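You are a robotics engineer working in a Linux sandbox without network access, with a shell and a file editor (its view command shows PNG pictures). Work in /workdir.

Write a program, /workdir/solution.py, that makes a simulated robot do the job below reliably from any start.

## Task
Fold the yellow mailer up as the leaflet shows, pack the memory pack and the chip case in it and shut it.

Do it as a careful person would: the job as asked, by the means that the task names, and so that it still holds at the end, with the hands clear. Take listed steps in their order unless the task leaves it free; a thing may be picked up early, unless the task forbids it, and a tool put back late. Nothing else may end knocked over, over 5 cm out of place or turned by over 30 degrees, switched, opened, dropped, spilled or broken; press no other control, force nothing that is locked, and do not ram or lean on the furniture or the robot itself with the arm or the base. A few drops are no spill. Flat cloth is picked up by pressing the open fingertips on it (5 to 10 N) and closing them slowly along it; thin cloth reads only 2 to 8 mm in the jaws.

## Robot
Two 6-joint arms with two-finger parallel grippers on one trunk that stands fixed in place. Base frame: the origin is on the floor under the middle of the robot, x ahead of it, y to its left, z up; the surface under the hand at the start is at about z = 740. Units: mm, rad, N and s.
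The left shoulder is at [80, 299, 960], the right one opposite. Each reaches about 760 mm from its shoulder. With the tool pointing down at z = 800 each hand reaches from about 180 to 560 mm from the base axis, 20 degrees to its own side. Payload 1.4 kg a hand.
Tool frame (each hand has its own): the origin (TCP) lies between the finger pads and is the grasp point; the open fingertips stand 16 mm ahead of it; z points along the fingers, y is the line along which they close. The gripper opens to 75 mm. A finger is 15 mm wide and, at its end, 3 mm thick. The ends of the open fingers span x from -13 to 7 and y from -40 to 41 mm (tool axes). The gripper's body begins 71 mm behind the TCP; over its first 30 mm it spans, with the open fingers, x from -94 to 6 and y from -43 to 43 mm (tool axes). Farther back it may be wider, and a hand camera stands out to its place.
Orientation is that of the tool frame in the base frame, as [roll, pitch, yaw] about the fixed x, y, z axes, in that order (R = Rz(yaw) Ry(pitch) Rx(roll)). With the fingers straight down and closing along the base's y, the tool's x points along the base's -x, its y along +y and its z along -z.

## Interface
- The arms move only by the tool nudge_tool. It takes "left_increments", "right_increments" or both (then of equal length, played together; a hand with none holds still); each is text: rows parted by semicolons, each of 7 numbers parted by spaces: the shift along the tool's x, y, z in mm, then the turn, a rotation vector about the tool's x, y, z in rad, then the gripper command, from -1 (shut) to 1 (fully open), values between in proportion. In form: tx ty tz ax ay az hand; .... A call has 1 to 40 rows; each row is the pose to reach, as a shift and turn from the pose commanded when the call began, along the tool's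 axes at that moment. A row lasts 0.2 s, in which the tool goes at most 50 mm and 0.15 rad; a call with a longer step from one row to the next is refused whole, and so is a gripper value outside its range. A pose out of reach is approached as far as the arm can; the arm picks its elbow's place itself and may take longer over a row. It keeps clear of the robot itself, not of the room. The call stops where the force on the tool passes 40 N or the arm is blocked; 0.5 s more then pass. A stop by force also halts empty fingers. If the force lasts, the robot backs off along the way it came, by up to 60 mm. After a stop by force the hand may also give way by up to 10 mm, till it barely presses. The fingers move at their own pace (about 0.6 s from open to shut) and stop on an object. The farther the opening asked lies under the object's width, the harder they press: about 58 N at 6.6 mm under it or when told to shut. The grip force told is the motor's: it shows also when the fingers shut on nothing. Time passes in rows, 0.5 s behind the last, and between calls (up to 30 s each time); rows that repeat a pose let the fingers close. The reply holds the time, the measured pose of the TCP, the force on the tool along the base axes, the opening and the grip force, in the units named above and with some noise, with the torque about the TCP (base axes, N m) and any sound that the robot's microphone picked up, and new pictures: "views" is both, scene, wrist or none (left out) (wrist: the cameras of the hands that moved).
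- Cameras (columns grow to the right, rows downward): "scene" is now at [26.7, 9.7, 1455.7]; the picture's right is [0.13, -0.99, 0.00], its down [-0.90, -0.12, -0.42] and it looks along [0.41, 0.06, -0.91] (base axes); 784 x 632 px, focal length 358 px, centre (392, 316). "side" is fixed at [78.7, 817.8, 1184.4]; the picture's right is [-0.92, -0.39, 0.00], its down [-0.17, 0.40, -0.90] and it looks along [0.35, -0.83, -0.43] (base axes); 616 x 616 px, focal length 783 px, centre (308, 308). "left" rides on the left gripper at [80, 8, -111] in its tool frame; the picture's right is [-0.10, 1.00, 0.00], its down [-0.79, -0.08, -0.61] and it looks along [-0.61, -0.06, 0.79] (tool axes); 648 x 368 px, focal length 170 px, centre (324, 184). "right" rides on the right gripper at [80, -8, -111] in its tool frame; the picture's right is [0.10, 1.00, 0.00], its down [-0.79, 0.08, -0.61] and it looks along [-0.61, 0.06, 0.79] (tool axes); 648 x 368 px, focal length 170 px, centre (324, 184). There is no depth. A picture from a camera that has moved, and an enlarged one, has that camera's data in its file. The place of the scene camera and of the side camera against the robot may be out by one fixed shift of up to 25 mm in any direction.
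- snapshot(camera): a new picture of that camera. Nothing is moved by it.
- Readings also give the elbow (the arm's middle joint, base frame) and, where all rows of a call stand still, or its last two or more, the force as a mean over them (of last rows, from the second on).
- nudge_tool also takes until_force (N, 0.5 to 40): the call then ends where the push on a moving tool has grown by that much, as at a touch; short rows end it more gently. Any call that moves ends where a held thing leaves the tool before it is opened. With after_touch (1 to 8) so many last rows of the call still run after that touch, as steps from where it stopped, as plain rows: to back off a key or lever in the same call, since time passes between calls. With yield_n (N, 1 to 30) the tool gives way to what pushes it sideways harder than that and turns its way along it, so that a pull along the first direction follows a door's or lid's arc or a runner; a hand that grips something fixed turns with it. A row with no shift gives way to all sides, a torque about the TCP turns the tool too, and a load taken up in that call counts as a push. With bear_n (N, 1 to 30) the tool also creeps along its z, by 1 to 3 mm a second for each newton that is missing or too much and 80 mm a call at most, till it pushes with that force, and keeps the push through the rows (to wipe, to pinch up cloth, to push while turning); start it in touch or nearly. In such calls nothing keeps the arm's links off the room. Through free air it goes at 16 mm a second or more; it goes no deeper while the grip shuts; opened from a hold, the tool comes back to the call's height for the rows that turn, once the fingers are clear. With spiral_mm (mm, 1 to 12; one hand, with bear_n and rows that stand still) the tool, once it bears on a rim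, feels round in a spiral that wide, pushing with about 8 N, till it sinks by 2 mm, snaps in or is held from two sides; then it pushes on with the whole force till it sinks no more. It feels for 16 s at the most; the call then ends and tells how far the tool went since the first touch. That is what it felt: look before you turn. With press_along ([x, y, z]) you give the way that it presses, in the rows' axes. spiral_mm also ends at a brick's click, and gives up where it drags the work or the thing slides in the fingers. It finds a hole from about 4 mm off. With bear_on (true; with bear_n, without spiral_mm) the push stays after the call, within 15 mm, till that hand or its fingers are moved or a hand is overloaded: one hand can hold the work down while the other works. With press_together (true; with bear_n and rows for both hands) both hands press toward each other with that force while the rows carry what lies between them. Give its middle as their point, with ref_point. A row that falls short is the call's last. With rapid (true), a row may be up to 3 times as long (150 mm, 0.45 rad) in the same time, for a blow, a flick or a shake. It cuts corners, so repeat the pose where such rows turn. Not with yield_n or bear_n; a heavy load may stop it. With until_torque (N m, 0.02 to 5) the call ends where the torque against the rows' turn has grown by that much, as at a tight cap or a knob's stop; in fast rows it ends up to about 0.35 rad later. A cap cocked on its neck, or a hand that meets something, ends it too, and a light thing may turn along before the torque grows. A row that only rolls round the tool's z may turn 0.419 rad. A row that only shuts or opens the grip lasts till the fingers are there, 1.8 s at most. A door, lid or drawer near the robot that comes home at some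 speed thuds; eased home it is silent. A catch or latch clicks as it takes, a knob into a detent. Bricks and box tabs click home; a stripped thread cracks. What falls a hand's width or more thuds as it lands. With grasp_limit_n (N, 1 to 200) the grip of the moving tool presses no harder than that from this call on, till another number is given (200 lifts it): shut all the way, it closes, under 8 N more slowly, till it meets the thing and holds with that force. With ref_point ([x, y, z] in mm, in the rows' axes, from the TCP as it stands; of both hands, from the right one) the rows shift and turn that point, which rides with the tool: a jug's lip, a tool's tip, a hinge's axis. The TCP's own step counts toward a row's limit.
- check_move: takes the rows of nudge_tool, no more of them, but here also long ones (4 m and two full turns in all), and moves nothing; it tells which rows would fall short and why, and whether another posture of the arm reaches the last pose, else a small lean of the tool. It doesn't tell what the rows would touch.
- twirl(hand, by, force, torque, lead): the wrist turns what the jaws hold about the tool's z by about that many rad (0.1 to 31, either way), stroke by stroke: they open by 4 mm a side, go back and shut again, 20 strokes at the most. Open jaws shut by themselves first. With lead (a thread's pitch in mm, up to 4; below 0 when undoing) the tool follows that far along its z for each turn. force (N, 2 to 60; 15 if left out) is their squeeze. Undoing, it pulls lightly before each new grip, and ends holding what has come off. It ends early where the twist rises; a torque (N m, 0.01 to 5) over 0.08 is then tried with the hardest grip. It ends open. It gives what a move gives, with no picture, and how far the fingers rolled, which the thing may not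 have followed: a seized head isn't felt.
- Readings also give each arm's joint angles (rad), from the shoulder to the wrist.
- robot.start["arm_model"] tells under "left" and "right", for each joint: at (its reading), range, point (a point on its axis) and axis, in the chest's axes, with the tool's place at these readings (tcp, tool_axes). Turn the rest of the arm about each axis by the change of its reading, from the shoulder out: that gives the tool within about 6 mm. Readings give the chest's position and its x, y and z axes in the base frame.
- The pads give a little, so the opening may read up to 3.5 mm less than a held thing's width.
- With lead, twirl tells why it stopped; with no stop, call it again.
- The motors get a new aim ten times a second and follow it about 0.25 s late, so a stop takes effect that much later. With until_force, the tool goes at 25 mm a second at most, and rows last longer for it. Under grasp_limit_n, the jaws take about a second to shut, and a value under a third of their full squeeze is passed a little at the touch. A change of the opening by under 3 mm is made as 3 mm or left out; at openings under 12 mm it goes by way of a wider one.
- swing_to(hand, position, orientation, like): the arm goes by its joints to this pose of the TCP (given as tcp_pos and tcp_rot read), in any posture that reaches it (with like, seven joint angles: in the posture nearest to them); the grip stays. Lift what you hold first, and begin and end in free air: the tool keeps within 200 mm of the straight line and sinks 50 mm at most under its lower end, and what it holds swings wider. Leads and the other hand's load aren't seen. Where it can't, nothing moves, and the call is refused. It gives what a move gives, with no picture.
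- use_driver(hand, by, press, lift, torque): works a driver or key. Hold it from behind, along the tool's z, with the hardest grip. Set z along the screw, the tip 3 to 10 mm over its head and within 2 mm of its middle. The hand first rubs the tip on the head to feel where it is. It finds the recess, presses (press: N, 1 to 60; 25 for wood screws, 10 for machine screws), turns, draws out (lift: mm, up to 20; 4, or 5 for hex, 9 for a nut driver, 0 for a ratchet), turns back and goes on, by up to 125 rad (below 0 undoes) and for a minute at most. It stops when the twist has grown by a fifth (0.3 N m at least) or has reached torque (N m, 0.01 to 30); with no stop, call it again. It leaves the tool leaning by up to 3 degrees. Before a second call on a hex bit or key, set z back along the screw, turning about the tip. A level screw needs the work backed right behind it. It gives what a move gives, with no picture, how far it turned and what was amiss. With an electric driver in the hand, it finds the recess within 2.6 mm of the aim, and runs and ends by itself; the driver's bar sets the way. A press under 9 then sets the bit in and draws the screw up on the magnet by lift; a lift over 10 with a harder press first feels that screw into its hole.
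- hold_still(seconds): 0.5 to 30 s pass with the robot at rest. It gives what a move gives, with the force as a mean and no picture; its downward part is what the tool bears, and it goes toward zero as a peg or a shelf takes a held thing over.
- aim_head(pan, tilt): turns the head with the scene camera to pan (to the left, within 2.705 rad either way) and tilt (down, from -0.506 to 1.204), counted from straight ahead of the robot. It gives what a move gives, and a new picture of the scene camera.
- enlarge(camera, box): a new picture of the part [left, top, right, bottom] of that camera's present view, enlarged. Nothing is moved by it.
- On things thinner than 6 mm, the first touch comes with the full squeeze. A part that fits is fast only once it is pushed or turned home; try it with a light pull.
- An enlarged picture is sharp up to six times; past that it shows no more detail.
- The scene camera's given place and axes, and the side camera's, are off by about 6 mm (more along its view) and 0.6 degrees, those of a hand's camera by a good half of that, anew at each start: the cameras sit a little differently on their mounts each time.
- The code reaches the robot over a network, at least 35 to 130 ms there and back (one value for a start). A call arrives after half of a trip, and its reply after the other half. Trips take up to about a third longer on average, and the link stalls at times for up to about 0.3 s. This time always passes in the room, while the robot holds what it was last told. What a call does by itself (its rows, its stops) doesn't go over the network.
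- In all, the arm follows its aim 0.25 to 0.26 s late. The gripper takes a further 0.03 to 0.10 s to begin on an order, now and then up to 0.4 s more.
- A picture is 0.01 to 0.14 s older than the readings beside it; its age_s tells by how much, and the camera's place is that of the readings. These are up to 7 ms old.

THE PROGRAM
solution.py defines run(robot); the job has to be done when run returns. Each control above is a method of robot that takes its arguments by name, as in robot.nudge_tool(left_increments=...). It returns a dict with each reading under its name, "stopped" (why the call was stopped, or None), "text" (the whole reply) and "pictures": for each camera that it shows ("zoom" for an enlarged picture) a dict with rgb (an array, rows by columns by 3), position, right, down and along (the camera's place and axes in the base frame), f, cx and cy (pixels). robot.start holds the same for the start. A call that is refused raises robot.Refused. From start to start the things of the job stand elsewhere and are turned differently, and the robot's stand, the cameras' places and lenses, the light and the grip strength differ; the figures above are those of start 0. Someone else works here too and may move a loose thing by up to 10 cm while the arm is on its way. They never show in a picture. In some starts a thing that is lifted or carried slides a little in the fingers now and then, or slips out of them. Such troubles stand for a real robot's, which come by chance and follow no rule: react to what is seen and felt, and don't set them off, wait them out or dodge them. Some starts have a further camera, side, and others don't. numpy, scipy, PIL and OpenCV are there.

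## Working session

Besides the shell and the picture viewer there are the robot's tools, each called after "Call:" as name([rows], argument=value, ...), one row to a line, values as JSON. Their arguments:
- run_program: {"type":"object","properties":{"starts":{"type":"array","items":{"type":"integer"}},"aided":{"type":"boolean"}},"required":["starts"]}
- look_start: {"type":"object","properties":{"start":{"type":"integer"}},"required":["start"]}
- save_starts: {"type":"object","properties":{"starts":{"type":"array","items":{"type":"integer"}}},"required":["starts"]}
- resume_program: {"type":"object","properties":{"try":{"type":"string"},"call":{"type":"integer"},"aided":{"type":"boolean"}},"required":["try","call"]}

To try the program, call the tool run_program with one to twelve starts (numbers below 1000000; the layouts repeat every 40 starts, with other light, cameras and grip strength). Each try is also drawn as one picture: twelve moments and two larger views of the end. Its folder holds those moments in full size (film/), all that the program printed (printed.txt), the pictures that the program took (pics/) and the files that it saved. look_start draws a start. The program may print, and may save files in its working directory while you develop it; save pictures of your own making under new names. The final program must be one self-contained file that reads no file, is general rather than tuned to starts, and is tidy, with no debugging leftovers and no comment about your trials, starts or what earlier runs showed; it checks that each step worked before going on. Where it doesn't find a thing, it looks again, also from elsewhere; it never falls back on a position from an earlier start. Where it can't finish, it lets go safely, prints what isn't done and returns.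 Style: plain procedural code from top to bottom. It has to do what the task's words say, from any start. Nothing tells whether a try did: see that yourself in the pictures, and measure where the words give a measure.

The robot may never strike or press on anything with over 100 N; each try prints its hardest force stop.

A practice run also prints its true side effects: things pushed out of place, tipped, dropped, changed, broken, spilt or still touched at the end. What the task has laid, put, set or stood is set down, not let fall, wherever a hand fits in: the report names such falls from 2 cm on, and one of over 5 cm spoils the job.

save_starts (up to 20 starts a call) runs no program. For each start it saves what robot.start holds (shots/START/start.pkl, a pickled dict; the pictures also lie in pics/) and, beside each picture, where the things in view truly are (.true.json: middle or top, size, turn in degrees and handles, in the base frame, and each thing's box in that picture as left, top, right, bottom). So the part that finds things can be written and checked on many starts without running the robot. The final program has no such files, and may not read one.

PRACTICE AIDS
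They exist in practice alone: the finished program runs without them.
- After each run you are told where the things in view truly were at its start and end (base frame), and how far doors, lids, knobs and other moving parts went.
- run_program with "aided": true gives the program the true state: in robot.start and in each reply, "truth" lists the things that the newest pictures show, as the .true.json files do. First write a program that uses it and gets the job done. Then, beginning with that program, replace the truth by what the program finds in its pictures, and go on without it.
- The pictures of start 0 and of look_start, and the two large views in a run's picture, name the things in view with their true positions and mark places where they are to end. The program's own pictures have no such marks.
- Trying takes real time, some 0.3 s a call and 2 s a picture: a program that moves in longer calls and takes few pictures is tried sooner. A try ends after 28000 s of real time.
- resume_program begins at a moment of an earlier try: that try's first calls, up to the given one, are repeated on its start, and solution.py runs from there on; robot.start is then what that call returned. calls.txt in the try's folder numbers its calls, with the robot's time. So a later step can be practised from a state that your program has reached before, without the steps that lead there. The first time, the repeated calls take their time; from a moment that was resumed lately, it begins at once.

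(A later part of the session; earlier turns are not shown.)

```bash
cd /workdir; cat src/f_steps.py src/g_run.py
```

```text
# ---------------------------------------------------------------- moving the mailer

FAR_LIMIT = 612    # the leaflet stands behind this
FLAP_SPOTS = [(u, 0, 1.4) for u in (-185, -150, 150, 185)]
BLANK_SPOTS = FLAP_SPOTS + [(u, v, 1.4) for u, v in both_halves(
    [(55, -80), (120, 0), (50, 0), (55, 81), (50, 135), (50, 185), (35, 235)])]


def ease(hand, T):
    """How far (rad) the arm stays from its limits at this pose; below zero where it cannot get there."""
    arm = arms[hand]
    q = joints_for(arm, T)
    if q is None or (T @ arm["mount"])[0, 3] < 200:    # nearer, the camera would meet the robot's base plate
        return -1
    return min(*(q - arm["range"][:, 0]), *(arm["range"][:, 1] - q), q[2] - 0.3)


def drag_pose(hand, point):
    """A hand with shut fingers on this point, leaning the more toward its shoulder the farther out that is."""
    way = np.array([80, -300 * SIDE[hand], point[2]]) - point
    lean = np.interp(np.linalg.norm(way), [310, 400, 520], [0, 10, 28])
    toward = np.degrees(np.arctan2(way[1], way[0])) + 25 * SIDE[hand]
    return pose(point, leaning(lean, toward, -SIDE[hand] * np.interp(point[0], [250, 380], [100, 170])))


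def drag_spots(goal, spots):
    """The spots for the left and the right hand from which the blank is best dragged to this goal, or None."""
    tracks = np.array([carry(blend(world["box"], goal, t), spots) for t in (0, 0.5, 1)])
    usable = {hand: [i for i in range(len(spots)) if tracks[:, i, 0].min() > world["near limit"]
                     and all(ease(hand, drag_pose(hand, point)) > 0.35 for point in tracks[::2, i])] for hand in HANDS}
    pairs = []
    for i in usable["left"]:
        for j in usable["right"]:
            xs, apart = tracks[:, [i, j], 0], tracks[:, i, 1] - tracks[:, j, 1]
            room = np.min(apart - np.interp(xs, [250, 380], [150, 88]).sum(1))
            if room > 0:
                pairs.append((min(room, 80) - 0.4 * np.abs(xs - 400).max(), i, j))
    return dict(zip(HANDS, (spots[i] for i in max(pairs)[1:]))) if pairs else None


def drag(target):
    """Press the blank with a finger of each hand and slide it toward a pose, as far as one stroke goes."""
    start = world["box"]
    spots = BLANK_SPOTS if max(world["folds"]["front"], world["folds"]["back"]) < 12 else FLAP_SPOTS
    for share in (1, 0.7, 0.5, 0.35, 0.2):
        goal = blend(start, target, share)
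        if share < 1:
            goal[0, 3] -= max(0, carry(goal, BLANK_POINTS)[:, 0].max() - FAR_LIMIT)
        chosen = drag_spots(goal, spots) if close(start, goal, 170, 46) else None
        if chosen:
            break
    else:
        raise Trouble("the mailer lies out of reach")
    ways, press = {}, np.r_[-12 * UP, 0, 0, 0]
    for hand, spot in chosen.items():
        track = [carry(blend(start, goal, t), spot) for t in (0, 0.1, 0.55, 1)]
        ways[hand] = [Stance(drag_pose(hand, track[0]), press, 0)]
        for a, b in zip(track, track[1:]):
            pull = 7 * (b - a) / (np.linalg.norm(b - a) + 0.1)
            ways[hand].append(Stance(drag_pose(hand, b), press + np.r_[pull, 0, 0, 0], 0))
    swing({hand: moved(hand, ways[hand][0], (0, 0, 70))[0] for hand in HANDS})
    move({hand: moved(hand, ways[hand][0], (0, 0, 14)) for hand in HANDS})
    move({hand: moved(hand, ways[hand][0], (0, 0, 0)) + ways[hand][:1] for hand in HANDS}, 30)
    move({hand: ways[hand][1:] for hand in HANDS}, 50)
    follow({hand: ways[hand][-1:] * 3 for hand in HANDS})
    world["box"] = goal
    relax(*HANDS)
    move({hand: moved(hand, aim(hand), (0, 0, 0), (0, 0, 70)) for hand in HANDS})
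    rest(*HANDS)


def front_pinch(hand, jaws, force=0):
    angle = world["folds"]["front"]
    axes = spin(np.radians(90 - angle) * U) @ leaning(50, 0, 0)
    return stance(hand, 44 * U + FRONT_CREASE + 45 * ray(-V, angle), axes, -force * UP, jaws)


def hold_front(hand):
    """Take the mailer by its front wall, slide it to where it is folded and hold it down there."""
    approach(hand, drawn_back(front_pinch(hand, 36), 42), (115, 0, 40), (0, 0, 0))
    settle(hand)
    go(hand, [front_pinch(hand, 36)], 60)
    grip(hand, 0)
    if arms[hand]["gap"] < 0.5:
        raise Trouble("the front wall was missed")
    world["box"] = WORK
    follow({hand: [front_pinch(hand, 0, 0.5)]})
    drop_trim(hand)


def let_go_front(hand):
    go(hand, [aim(hand)], 60)
    grip(hand, 26)
    go(hand, [drawn_back(aim(hand), 42)])
    leave(hand, (115, 0, 40))


def bring_back():
    """Put the mailer back where it is folded."""
    def room(hand):
        pinch = front_pinch(hand, 0)
        return min(ease(hand, step.pose) for step in moved(hand, drawn_back(pinch, 42), (0, 0, 0), (115, 0, 40)))

    if world["folds"]["back"] < 60:
        drag(WORK)
    else:
        hand = max(HANDS, key=room)
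        hold_front(hand)
        let_go_front(hand)


# ---------------------------------------------------------------- front and back wall

def pin(hand, point, axes, force, *shifts):
    """Hold the card down on the table with shut fingers."""
    down = stance(hand, point, axes, -force * UP)
    approach(hand, down, *shifts, (0, 0, 9))
    go(hand, moved(hand, down, (0, 0, 0)) + [down], 30)


def pin_flap(hand):
    pin(hand, [140, -12, 1.4], leaning(28, 0, -90), 18, (20, 0, 70))


def lift_floor():
    """With the back wall pinned, tip the floor up by a finger pad pressed against the front edge."""
    def pinning(*push):
        return stance("left", [-6, 94, 1.4], leaning(28, 45, -36), push)

    def pad(point, push):
        return stance("right", point + 24 * U - 1.4 * UP, leaning(5, -90, 0), push, jaws=60, finger=1)

    def edge(angle, inward, upward):
        push = -inward * (ray(-V, angle + min(4, angle / 3.75)) + 0.04 * U) + upward * ray(-V, angle + 90)
        return pad(BACK_CREASE + 161.8 * ray(-V, angle), push)

    down = dict(left=pinning(0, 0, -16), right=pad(-117 * V, -3 * UP))
    swing({hand: moved(hand, down[hand], (0, 0, 60))[0] for hand in HANDS})
    move({hand: moved(hand, down[hand], (0, 0, 9)) for hand in HANDS})
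    move({hand: moved(hand, down[hand], (0, 0, 0)) + [down[hand]] for hand in HANDS}, 30)
    move(dict(left=[pinning(0, -4, -16)], right=[edge(0, 10, -3)]), 30)
    go("right", [edge(0, 10, 0), edge(5, 10, 0.8), edge(10, 10, 1.6), edge(15, 10, 2.2), edge(25, 10, 2.2),
                 edge(35, 9, 2), edge(45, 8, 1.8)], 70)
    back = [edge(35, 5, 1), edge(25, 2, 0), edge(22, 0, 0)]
    move(dict(left=[down["left"]], right=back + moved("right", back[-1], (0, -15, 0))), 70)


def start_walls():
    """Break the creases of the front and the back wall, and set the mailer down square to the robot."""
    def pinch(floor, wall, along=38, push=(0, 0, 0), lever=(0, 0, 0), jaws=0):
        point = 45 * U + BACK_CREASE + 103 * ray(-V, floor) + along * ray(-V, wall)
        return stance("right", point, leaning(90 - wall, -90, 0), push, jaws, lever=lever)

    lift_floor()
    go("right", moved("right", pinch(16, 38, jaws=OPEN), (0, -25, 35), (0, -25, -5), (0, 0, 0)))
    grip("right", 0)
    if arms["right"]["gap"] < 0.5:
        raise Trouble("the front wall was missed")
    go("right", [pinch(floor, wall, push=2.1 * ray(-V, floor + 90))
                 for floor, wall in ((30, 40), (45, 46), (60, 54), (76, 68), (88, 80))], 60)
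    wait(2)
    go("right", [pinch(76, 72, push=2.1 * ray(-V, 166)), pinch(62, 64, push=2.1 * ray(-V, 152)), pinch(52, 60)], 60)
    go("left", moved("left", aim("left"), (0, 0, 0), (15, 0, 25), (110, 10, 110)))
    go("right", [pinch(floor, wall, push=-2.9 * UP, lever=-103 * ray(-V, floor) - 38 * ray(-V, wall))
                 for floor, wall in ((40, 62), (28, 66), (16, 74), (8, 80), (1, 90))], 60)
    rest("left")
    start, way = world["box"], []
    for share in (0.25, 0.5, 0.75, 1):
        world["box"] = blend(start, WORK, share)
        way.append(pinch(1, 90))
    go("right", way + [pinch(0, 90, push=-UP), pinch(0, 75), pinch(0, 58, push=-UP)], 80)
    grip("right", 40)
    go("right", [pinch(0, 58, along=80, jaws=40)])
    leave("right", (120, 0, 30))


def overfold_back(hand):
    """Lift the lid by the tuck flap's edge and push the back wall far past upright, so that it springs back to it."""
    def behind(angle, u, along, off, lean=45, toward=12, force=0):
        point = u * U + BACK_CREASE + along * ray(V, angle) + off * ray(V, angle - 90)
        return stance(hand, point, leaning(lean, toward, -90), force * ray(V, angle + 90))

    now = max(42, world["folds"]["back"] + 2)
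    approach(hand, behind(now, 150, 172, 32, 62, -15), (30, -70, 30), (0, 0, 0))
    go(hand, [behind(now, 58, 172, 32, 62, -15)], 80)
    push = [(55, 58, 172, 20, 62, -15, 1), (70, 56, 168, 15, 60, -10, 1.1), (85, 52, 152, 9, 54, 3, 1.2),
            (100, 44, 125, 7, 48, 10, 1.5), (115, 40, 76, 6, 42, 12, 2.2), (128, 34, 43, 5, 32, 12, 3.6)]
    go(hand, [behind(*step) for step in push if step[0] > now], 60)
    go(hand, [behind(138, 30, 44, 4.5, 24, force=6), behind(150, 30, 45, 4.5, 22, force=16)], 40)
    wait(5)
    go(hand, [behind(138, 30, 48, 5, 24, force=3), behind(125, 36, 60, 7, 35), behind(112, 40, 85, 8),
              behind(100, 40, 105, 8), behind(84, 50, 112, 10, toward=0), behind(84, 160, 112, 10, toward=-5)], 60)
    leave(hand, (50, -100, 20))


def front_wall_stance(hand, angle, u, force=0):
    point = u * U + FRONT_CREASE + np.interp(angle, [120, 150], [48, 52]) * ray(-V, angle) + 4.5 * ray(-V, angle - 90)
    return stance(hand, point, leaning(20, -10, 0), force * ray(-V, angle + 90))


def overfold_front(hand):
    """Push the front wall far past upright, so that it springs back to upright."""
    now = world["folds"]["front"]
    approach(hand, front_wall_stance(hand, now - 16, 22), (130, 0, 90), (0, 0, 60), (0, 0, 0))
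    push = [(55, 0), (75, 1), (90, 2), (105, 3), (120, 3.5), (135, 4), (150, 16)]
    go(hand, [front_wall_stance(hand, angle, 22, force) for angle, force in push if angle > now], 60)
    wait(4)
    go(hand, [front_wall_stance(hand, angle, 22, force)
              for angle, force in ((135, 2), (120, 0), (100, 0), (80, 0), (68, 0))], 60)
    leave(hand, (0, 0, 50), (150, 0, 70))


def raise_walls():
    pin_flap("left")
    if world["folds"]["back"] < 74:
        overfold_back("right")
    if world["folds"]["front"] < 74:
        overfold_front("right")
    leave("left", (20, 0, 70))


def square_walls(hand):
    """Push the front and the back wall fully upright, where the friction of their creases keeps them."""
    def behind(angle, force=0):
        point = 76 * U + BACK_CREASE + 32 * ray(V, angle) + 6 * ray(V, angle - 90)
        return stance(hand, point, leaning(58, 8, -90), force * ray(V, angle + 90))

    pin_flap(OTHER[hand])
    approach(hand, behind(48), (100, -50, 60), (55, 0, 10), (0, 0, 0))
    go(hand, [behind(60), behind(75, 0.7), behind(90, 1.2), behind(95, 1.5), behind(95, 1.5)], 60)
    go(hand, [behind(75)] + moved(hand, behind(70), (60, 0, 10), (70, -90, 70)))
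    go(hand, moved(hand, front_wall_stance(hand, 48, 55), (0, 0, 45), (0, 0, 0)))
    go(hand, [front_wall_stance(hand, angle, 55, force)
              for angle, force in ((60, 0), (75, 0.4), (90, 0.9), (95, 1.2), (95, 1.2), (70, 0))], 60)
    leave(hand, (0, 0, 45), (130, 20, 60))
    leave(OTHER[hand], (20, 0, 70))


# ---------------------------------------------------------------- ears

def ear_stance(hand, wall, angle, height, axes, force, off):
    """A finger behind an ear of the front or back wall that is folded by this angle."""
    way, rise = dict(front=-V, back=V)[wall], min(80, world["folds"][wall])
    c, s = np.cos(np.radians(angle)), np.sin(np.radians(angle))
    along, normal = c * U + s * ray(way, rise + 90), c * ray(way, rise + 90) - s * U
    point = 87.5 * U + 51.5 * way + height * ray(way, rise) + 34 * along - off * normal
    return stance(hand, point, axes, force * normal)


def fold_front_ear(hand):
    def ear(angle, force=0, off=6):
        toward = np.interp(angle, [0, 60, 120], [-28, -12, 0])
        return ear_stance(hand, "front", angle, 18, leaning(46, toward, toward / 2), force, off)

    before = ear(-7, off=18)
    approach(hand, before, (30, 0, 70), (0, 0, 15))
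    go(hand, moved(hand, before, (0, 0, 5)) + [ear(angle, 1.1) for angle in (*range(0, 151, 15), 160)], 60)
    wait(3)
    go(hand, [ear(angle) for angle in (140, 120, 100, 82)], 80)
    leave(hand, (50, 0, 20), (90, 0, 70))


def fold_back_ear(hand):
    """The first stroke comes from behind the ear, the second from the front of the wall."""
    def first(angle, force=0, off=6):
        return ear_stance(hand, "back", angle, 22, leaning(55, np.interp(angle, [30, 100], [0, -20]), -95), force, off)

    def second(angle, force=0, off=6):
        axes = leaning(np.interp(angle, [110, 160], [46, 38]), np.interp(angle, [110, 160], [-32, -50]), -18)
        return ear_stance(hand, "back", angle, 22, axes, force, off)

    approach(hand, first(-15, off=26), (70, -60, 60), (45, 0, 10), (0, 0, 0))
    go(hand, [first(angle, 1.1) for angle in range(0, 106, 15)], 60)
    go(hand, [first(80), first(50)] + moved(hand, first(50), (45, -10, 10))
       + moved(hand, second(40, off=12), (45, -10, 10), (0, 0, 0)))
    go(hand, [second(angle, 1) for angle in (*range(60, 151, 15), 160)], 60)
    wait(3)
    go(hand, [second(angle) for angle in (140, 120, 100, 82)], 80)
    leave(hand, (50, 0, 20), (90, -20, 70))


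def fold_ears(hand):
    pin_flap(OTHER[hand])
    if world["folds"][hand + " front ear"] < 78:
        fold_front_ear(hand)
    if world["folds"][hand + " back ear"] < 78:
        fold_back_ear(hand)
    leave(OTHER[hand], (20, 0, 70))


# ---------------------------------------------------------------- side walls

def lift_flaps():
    """Squeeze the ends of the two side flaps toward each other and take them up, so that they stay off the table."""
    def edge(hand, angle, inward, upward):
        push = -inward * ray(U, angle + min(4, angle / 3.75)) + upward * ray(U, angle + 90)
        point = SIDE_CREASE + 125 * ray(U, angle) - 1.4 * UP
        return stance(hand, point, leaning(8 + angle / 5, 0, -90), push, jaws=50, finger=-1)

    down = {hand: stance(hand, [225, 0, -1.4], leaning(8, 0, -90), -3 * UP, jaws=50, finger=-1) for hand in HANDS}
    swing({hand: moved(hand, down[hand], (0, 0, 60))[0] for hand in HANDS})
    move({hand: moved(hand, down[hand], (0, 0, 10)) for hand in HANDS})
    move({hand: moved(hand, down[hand], (0, 0, 0)) + [down[hand], edge(hand, 0, 6, -3)] for hand in HANDS}, 30)
    steps = [(0, 6, 0), (5, 6, 0.4), (10, 6, 0.8), (15, 6, 1.2), (25, 5.5, 1.5), (38, 4.5, 1.5)]
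    move({hand: [edge(hand, *step) for step in steps] for hand in HANDS}, 70)
    move({hand: [edge(hand, 28, 3, 0.5), edge(hand, 18, 1, 0)]
          + moved(hand, edge(hand, 15, 0, 0), (0, 0, 0), (20, 0, 0), (30, 0, 50)) for hand in HANDS}, 70)
    rest(*HANDS)


def roll_wall(hand):
    """Raise a side flap, roll its inner wall over the ears and stroke it down till its tab is in the slot."""
< truncated lines 315-394 >
...e, leans):
    """Take an item by its sides and lift it a little; gives the grasp."""
    item = ITEMS[name]
    hand = item["hand"]
    for _ in range(4):
        choice = best_grasp(item, where, leans)
        if choice is None:
            raise Trouble("the %s lies out of reach" % name)
        frame, grasp = choice
        swing({hand: raised(frame @ grasp, 70, OPEN)})
        go(hand, [raised(frame @ grasp, 35, OPEN)])
        where = see_item_from(hand, name, 60)
        if where is not None and np.linalg.norm(where[:3, 3] - frame[:3, 3]) < 15:
            break
        leave(hand, (0, 0, 35))
        where = find_item(name)
    else:
        raise Trouble("the %s does not lie still" % name)
    T = nearest_turn(where, frame) @ grasp
    go(hand, [raised(T, 20, OPEN)])
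    settle(hand)
    go(hand, [raised(T, 0, OPEN)], 40)
    grip(hand, 0, force=30)
    go(hand, [raised(T, 28, 0)], 60)
    check_hold(name)
    return grasp


def nearest_turn(where, like):
    """Of an item's two frames, the one that is turned most like another."""
    return where if where[:3, 0] @ like[:3, 0] > 0 else where @ twist([0, 0, 0, 0, 0, np.pi])


def check_hold(name):
    item = ITEMS[name]
    if abs(arms[item["hand"]]["gap"] - item["size"][1] + 1.5) > 5:
        raise Trouble("the %s is not in the hand" % name)


def set_down(name, T):
    hand = ITEMS[name]["hand"]
    settle(hand)
    go(hand, [raised(T, 7, 0)], 40)
    go(hand, [raised(T, 0, 0), Stance(T, np.r_[-1.5 * UP, 0, 0, 0], 0)], 20)
    go(hand, [raised(T, 0, 0)])
    grip(hand, ITEMS[name]["size"][1] + 8)


def in_the_way(name, where, margin=0):
    """Whether an item lies where the blank will pass or the hands will work."""
    length, width, _ = ITEMS[name]["size"]
    corners = carry(where, [(x * length / 2, y * width / 2, 0) for x in (-1, 0, 1) for y in (-1, 1)])
    swept = np.vstack([carry(blend(world["box"], ASKEW, t), BLANK_POINTS) for t in np.linspace(0, 1, 6)])
    nearest = np.linalg.norm(corners[:, None, :2] - swept[:, :2], axis=2).min()
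    return np.abs(corners[:, 1]).min() < 265 + margin or (world["folds"]["back"] < 20 and nearest < 12 + margin)


def park(name, where):
    """Put an item where it is out of the way and easy to take."""
    hand = ITEMS[name]["hand"]
    for y in (370, 410, 450, 480):
        spot = flat_pose(410, -y * SIDE[hand], 180, height=0)
        if not in_the_way(name, spot, 12):
            break
    grasp = pick_up(name, where, (0, 15, -15, 30, -30))
    go(hand, [raised(spot @ grasp, 22, 0)])
    check_hold(name)
    set_down(name, spot @ grasp)
    leave(hand, (0, 0, 70))


def pack(name):
    """Put an item in its place in the mailer; the hand leans forward to clear the lid."""
    item = ITEMS[name]
    hand = item["hand"]
    where = find_item(name)
    if best_grasp(item, where, [item["lean"]]) is None:
        park(name, where)
        where = find_item(name)
    grasp = pick_up(name, where, [item["lean"]])
    tilt = np.radians(item["tilt"])
    place = pose(item["place"] + item["size"][1] / 2 * np.sin(tilt) * UP,
                 spin(tilt * U) @ spin(np.radians(item["turn"]) * UP))
    end = Stance(world["box"] @ place @ grasp, NO_PUSH, 0)
    floor = -item["place"][2]
    swing({hand: moved(hand, end, (215, -20, floor + 34))[0]})
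    check_hold(name)
    # The way over the wall leaves room for an item that has slid in the fingers.
    go(hand, moved(hand, end, (175, -20, floor + 88), (20, -16, floor + 88), (0, -6, floor + 70), (0, -6, 24)))
    check_hold(name)
    set_down(name, end.pose)
    leave(hand, (0, -3, 12), (0, -16, 45), (0, -20, 70), (220, -40, 100))


# ---------------------------------------------------------------- wings, tuck flap and lid

LID_CREASE = np.array([0, 51.5, 59.1])


def lid_angle():
    """How far the lid leans forward from upright."""
    return world["folds"]["back"] + world["folds"]["lid"] - 90


def fold_wing(hand):
    """Pinch a wing of the lid and turn it forward, then push it on far inward with the outer finger."""
    def wing(angle, jaws=0, finger=0, force=0):
        turn = min(angle, 88)
        inward = bearing(-angle - 90)
        point = LID_CREASE + [79.2, 0, 61] + 38 * bearing(-angle) - abs(finger) * (1.4 + (angle - turn) / 17) * inward
        return stance(hand, point, leaning(40, -turn, -turn), force * inward, jaws, finger)

    now = max(0, world["folds"][hand + " wing"])
    hold_front(OTHER[hand])
    go(OTHER[hand], [front_pinch(OTHER[hand], 0, 7)], 40)
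    approach(hand, drawn_back(wing(now, 44), 40), (90, -30, 10), (0, 0, 0))
    go(hand, [wing(now, 44)], 60)
    grip(hand, 0)
    if arms[hand]["gap"] < 0.5:
        raise Trouble("the wing was missed")
    go(hand, [wing(angle) for angle in range(13, 89, 15) if angle > now], 80)
    wait(1)
    go(hand, [wing(88, 24, -1, 1.5)], 20)
    go(hand, [wing(angle, 24, -1, force) for angle, force in ((102, 1.8), (120, 2.2), (137, 2.7), (152, 3.2))], 40)
    wait(4)
    go(hand, [wing(angle, 24, -1) for angle in (135, 115, 95, 80)] + [drawn_back(wing(80, 24, -1), 45)], 80)
    leave(hand, (100, 0, 0))
    let_go_front(OTHER[hand])


def fold_tuck(hand):
    """Pinch the tuck flap and bend it forward."""
    def pinch(lid, angle, along=33, force=0, jaws=0):
        point = LID_CREASE + 99.8 * ray(-V, 90 - lid) + along * ray(-V, 90 - angle) + 25 * U
        return stance(hand, point, spin(np.radians(angle) * U) @ leaning(22, 0, 0), force * (0.1 * V - 0.9 * UP), jaws)

    lid = lid_angle()
    now = max(0, lid + world["folds"]["tuck"])
    approach(hand, pinch(lid, now, jaws=60), (170, -20, 0), (110, 0, 0), (0, 0, 0))
    settle(hand)
    grip(hand, 0)
    if arms[hand]["gap"] < 0.5:
        raise Trouble("the tuck flap was missed")
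    go(hand, [pinch(8, angle, force=5) for angle in (max(now, 10), 25, 45, 65, 80) if angle >= now], 60)
    wait(3)
    go(hand, [pinch(8, 66, force=3), pinch(8, 50)], 60)
    grip(hand, 40)
    go(hand, [pinch(8, 50, 75, jaws=40)])
    leave(hand, (130, -10, 0))


def astride_tuck(hand, lid, tuck, along, forward=0, down=0, jaws=None):
    """One finger on the tuck flap, this far along it, and the other behind the lid; the hand tilts with the lid."""
    tilt = max(0, lid - 30)
    ridge = LID_CREASE + 99.8 * ray(-V, 90 - lid) + 1.4 / np.cos(np.radians(tuck / 2)) * ray(-V, 180 - lid - tuck / 2)
    slope, bend = np.radians([lid - tilt, lid - tilt + tuck])
    jaws = jaws or along * np.cos(bend) * (np.tan(bend) - np.tan(slope))
    point = ridge + along * ray(-V, 90 - lid - tuck) + 15 * U + jaws / 2 * ray(V, tilt) + 1.5 * ray(-V, 90 - tilt)
    return stance(hand, point, spin(np.radians(tilt) * U) @ leaning(22, 0, 0), forward * V - down * UP, jaws)


def on_lid(hand, lid, force, tilt=0, jaws=44):
    """The rear finger on top of the lid."""
    point = LID_CREASE + 70 * ray(-V, 90 - lid) + 1.4 * ray(V, lid) + 15 * U + 1.5 * ray(-V, 90 - tilt)
    axes = spin(np.radians(tilt) * U) @ leaning(22, 0, 0)
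    return stance(hand, point - jaws / 2 * ray(V, tilt), axes, -force * ray(V, lid), jaws)


def lower_upright_lid(hand):
    """With open jaws astride its crease, bend the tuck flap in and bring the lid down till the flap is inside."""
    approach(hand, astride_tuck(hand, 5, 42, 33, jaws=38), (130, -10, 10), (30, -10, 25), (0, 0, 10))
    steps = [(6, 50, 0.3, 1), (9, 65, 1, 3), (12, 85, 2, 4.5), (14, 102, 2.3, 5)]
    follow({hand: [astride_tuck(hand, lid, tuck, 33, forward, down, 38) for lid, tuck, forward, down in steps]})
    drop_trim(hand)
    go(hand, [astride_tuck(hand, 16, 117, 32.5, 1.5, 4.5)], 60)
    wait(4)
    steps = [(31, 5), (40, 4.5), (49, 4), (57, 4), (64, 4), (69, 4)]
    follow({hand: [astride_tuck(hand, lid, 116, 29, 0, down) for lid, down in steps]})
    ease_onto_lid(hand)


def lower_half_shut_lid(hand):
    """The same for a lid that has sprung back; this pushes the mailer away, so the other hand stands behind it."""
    lid, tuck = lid_angle(), world["folds"]["tuck"]
    pin(OTHER[hand], [10, 60, 0], leaning(42, 18, -60), 10, (150, -10, 120), (15, 12, 35))
    approach(hand, astride_tuck(hand, lid, tuck, 47), (130, -10, 25), (30, -5, 30), (0, 0, 10))
    lid = np.interp(lid, [20, 55], [30, 52])
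    steps = [(70, 46, 0.7), (85, 44, 1.7), (100, 41, 2.5), (113, 38, 2.8), (124, 35, 2.5)]
    follow({hand: [astride_tuck(hand, lid, *step, 1.5) for step in steps if step[0] > min(tuck, 100)]}, 40)
    wait(3)
    follow({hand: [astride_tuck(hand, angle, 124, 32, 1, 2.5) for angle in (40, 49, 57, 63, 67) if angle > lid]})
    ease_onto_lid(hand)
    leave(OTHER[hand], (15, 12, 35), (150, -10, 120))


def ease_onto_lid(hand):
    """Take the front finger off the tuck flap, which the front wall now holds."""
    for step in ((70, 3, 31, 34), (71.5, 3, 23, 39), (73, 3, 15, 44)):
        arms[hand]["trim"] *= 0.5
        go(hand, [on_lid(hand, *step)], 50)
    drop_trim(hand)


def shut_lid(hand):
    if lid_angle() < 20:
        lower_upright_lid(hand)
    elif lid_angle() < 64:
        lower_half_shut_lid(hand)
    else:
        approach(hand, on_lid(hand, lid_angle(), 0), (130, -10, 50), (20, 0, 40), (0, 0, 10))
    go(hand, [on_lid(hand, 82, 4), on_lid(hand, 90, 8)], 40)
    wait(6)
    leave(hand, (20, 0, 50), (150, 0, 80))


# ---------------------------------------------------------------- the job

def lower_load(hand):
    """Lower what a hand holds till it rests on something, and holds the hand back."""
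    try:
        while aim(hand).pose[2, 3] > max(TABLE_Z + 6, tip(hand)[2, 3] - 5):
            go(hand, [raised(aim(hand).pose, -6, 0)], 40)
    except Trouble:
        relax(hand)


def withdraw():
    """Let go of whatever the hands hold or touch and bring them back to rest."""
    relax(*HANDS)
    for hand, arm in arms.items():
        go(hand, [aim(hand)])
        if arm["jaws"] == 0 and arm["gap"] > 30:
            lower_load(hand)
        if arm["gap"] > 0.5:
            grip(hand, min(OPEN, arm["gap"] + 25))
    for hand in sorted(HANDS, key=lambda hand: -tip(hand)[2, 3]):
        here = aim(hand)
        height = here.pose[2, 3] - TABLE_Z
        if abs(here.pose[1, 3]) < 330 or height < 120:
            clear, rise = drawn_back(here, 60), max(0, 70 - height)
            for way in ([clear] + moved(hand, clear, (0, 0, rise), (130, 0, rise)), [clear]):
                try:
                    go(hand, way, 80)
                    break
                except Trouble:
                    relax(hand)
        rest(hand)


def carefully(step, *handled):
    """Do a step, which handles these creases, and look at the outcome."""
    renew_commands()
    try:
        step()
    except (Trouble, world["robot"].Refused) as trouble:
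        print("While trying to %s: %s." % (world["doing"], trouble))
        withdraw()
    look(*handled)


def is_astray():
    folds = world["folds"]
    in_place = close(world["box"], WORK, 10 if folds["back"] > 60 else 18, 4)
    return folds["front"] > 35 and folds["lid"] < 20 and not in_place


def attempt(what, step, done, handled=(), tries=3):
    """Repeat a step till it is seen to be done."""
    world["doing"] = what
    for _ in range(tries):
        if is_astray():
            carefully(bring_back)
        carefully(step, *handled)
        if done():
            return
    raise Trouble("%d tries did not do it" % tries)


def folded(least, *names):
    return lambda: all(world["folds"][name] >= least for name in names)


def flap_end_height(hand):
    return carry(panel_poses(world["folds"])[hand + " inner"], [213 * SIDE[hand], 0, 0])[2]


def is_askew():
    return close(world["box"], ASKEW, 14, 5) and carry(world["box"], BLANK_POINTS)[:, 0].max() < FAR_LIMIT


def slide_blank():
    if not is_askew():
        attempt("slide the mailer to the middle", lambda: drag(ASKEW), is_askew, tries=9)


def get_ready():
    """Find the blank, calibrate the arms on it and bring it to where it is first folded."""
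    world["doing"] = "find the mailer and calibrate the arms"
    rest(*HANDS)
    renew_commands()
    find_blank()
    sight_from(VIEWS[:4])
    centre_world()
    # Pressing is safe where the blank shows that there is table.
    world["near limit"] = np.clip(carry(world["box"], BLANK_POINTS)[:, 0].min() + 55, 240, 325)
    for name in ITEMS:
        if in_the_way(name, find_item(name)):
            attempt("put the %s aside" % name, lambda: park(name, find_item(name)),
                    lambda: not in_the_way(name, find_item(name)))
    slide_blank()
    renew_commands()
    sight_from(VIEWS[4:] + VIEWS[:2])
    attempt("feel the height of the card", touch_blank, lambda: len(arms["right"]["touches"]) >= len(TOUCHES))


def is_rolled(hand):
    folds = world["folds"]
    return folds[hand + " outer"] > 80 and folds[hand + " top"] + folds[hand + " inner"] > 145


def fold_tray():
    walls = ["front", "back"]
    ears = {hand: [hand + " front ear", hand + " back ear"] for hand in HANDS}
    flaps = {hand: [hand + " outer", hand + " top", hand + " inner"] for hand in HANDS}
    attempt("lift the front and the back wall", lambda: start_walls() if is_askew() else drag(ASKEW),
            folded(25, *walls), walls, tries=6)
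    attempt("raise the front and the back wall", raise_walls, folded(72, *walls), walls + ears["left"] + ears["right"])
    for hand in ("right", "left"):
        attempt("fold in the %s ears" % hand, lambda: fold_ears(hand), folded(76, *ears[hand]), walls + ears[hand])
    attempt("set the front and the back wall upright", lambda: square_walls("left"), folded(79, *walls), walls)
    attempt("lift the side flaps", lift_flaps, lambda: min(map(flap_end_height, HANDS)) > 12,
            flaps["left"] + flaps["right"])
    for hand in HANDS:
        attempt("roll the %s side wall" % hand, lambda: roll_wall(hand), lambda: is_rolled(hand), walls + flaps[hand])
        attempt("press the %s side wall home" % hand, lambda: (press_wall if is_rolled(hand) else roll_wall)(hand),
                lambda: is_rolled(hand), flaps[hand])


def fill_and_shut():
    for name in ITEMS:
        attempt("pack the %s" % name, lambda: pack(name), lambda: is_packed(name), tries=4)
    for hand in ("right", "left"):
        attempt("fold the %s wing" % hand, lambda: fold_wing(hand), folded(78, hand + " wing"), ["lid", hand + " wing"])
    attempt("fold the tuck flap", lambda: fold_tuck("right"), folded(12, "tuck"), ["lid", "tuck"])
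    attempt("shut the lid", lambda: shut_lid("right"), folded(82, "lid"), ["lid", "tuck"], tries=4)


def run(robot):
    set_up_arms(robot)
    try:
        get_ready()
        fold_tray()
        fill_and_shut()
    except (Trouble, robot.Refused) as trouble:
        print("Not done: could not %s, nor what comes after it: %s." % (world["doing"], trouble))
        try:
            withdraw()
        except (Trouble, robot.Refused) as trouble:
            print("The hands are not back at rest: %s." % trouble)
        return
    print("The mailer is folded, packed and shut.")
```

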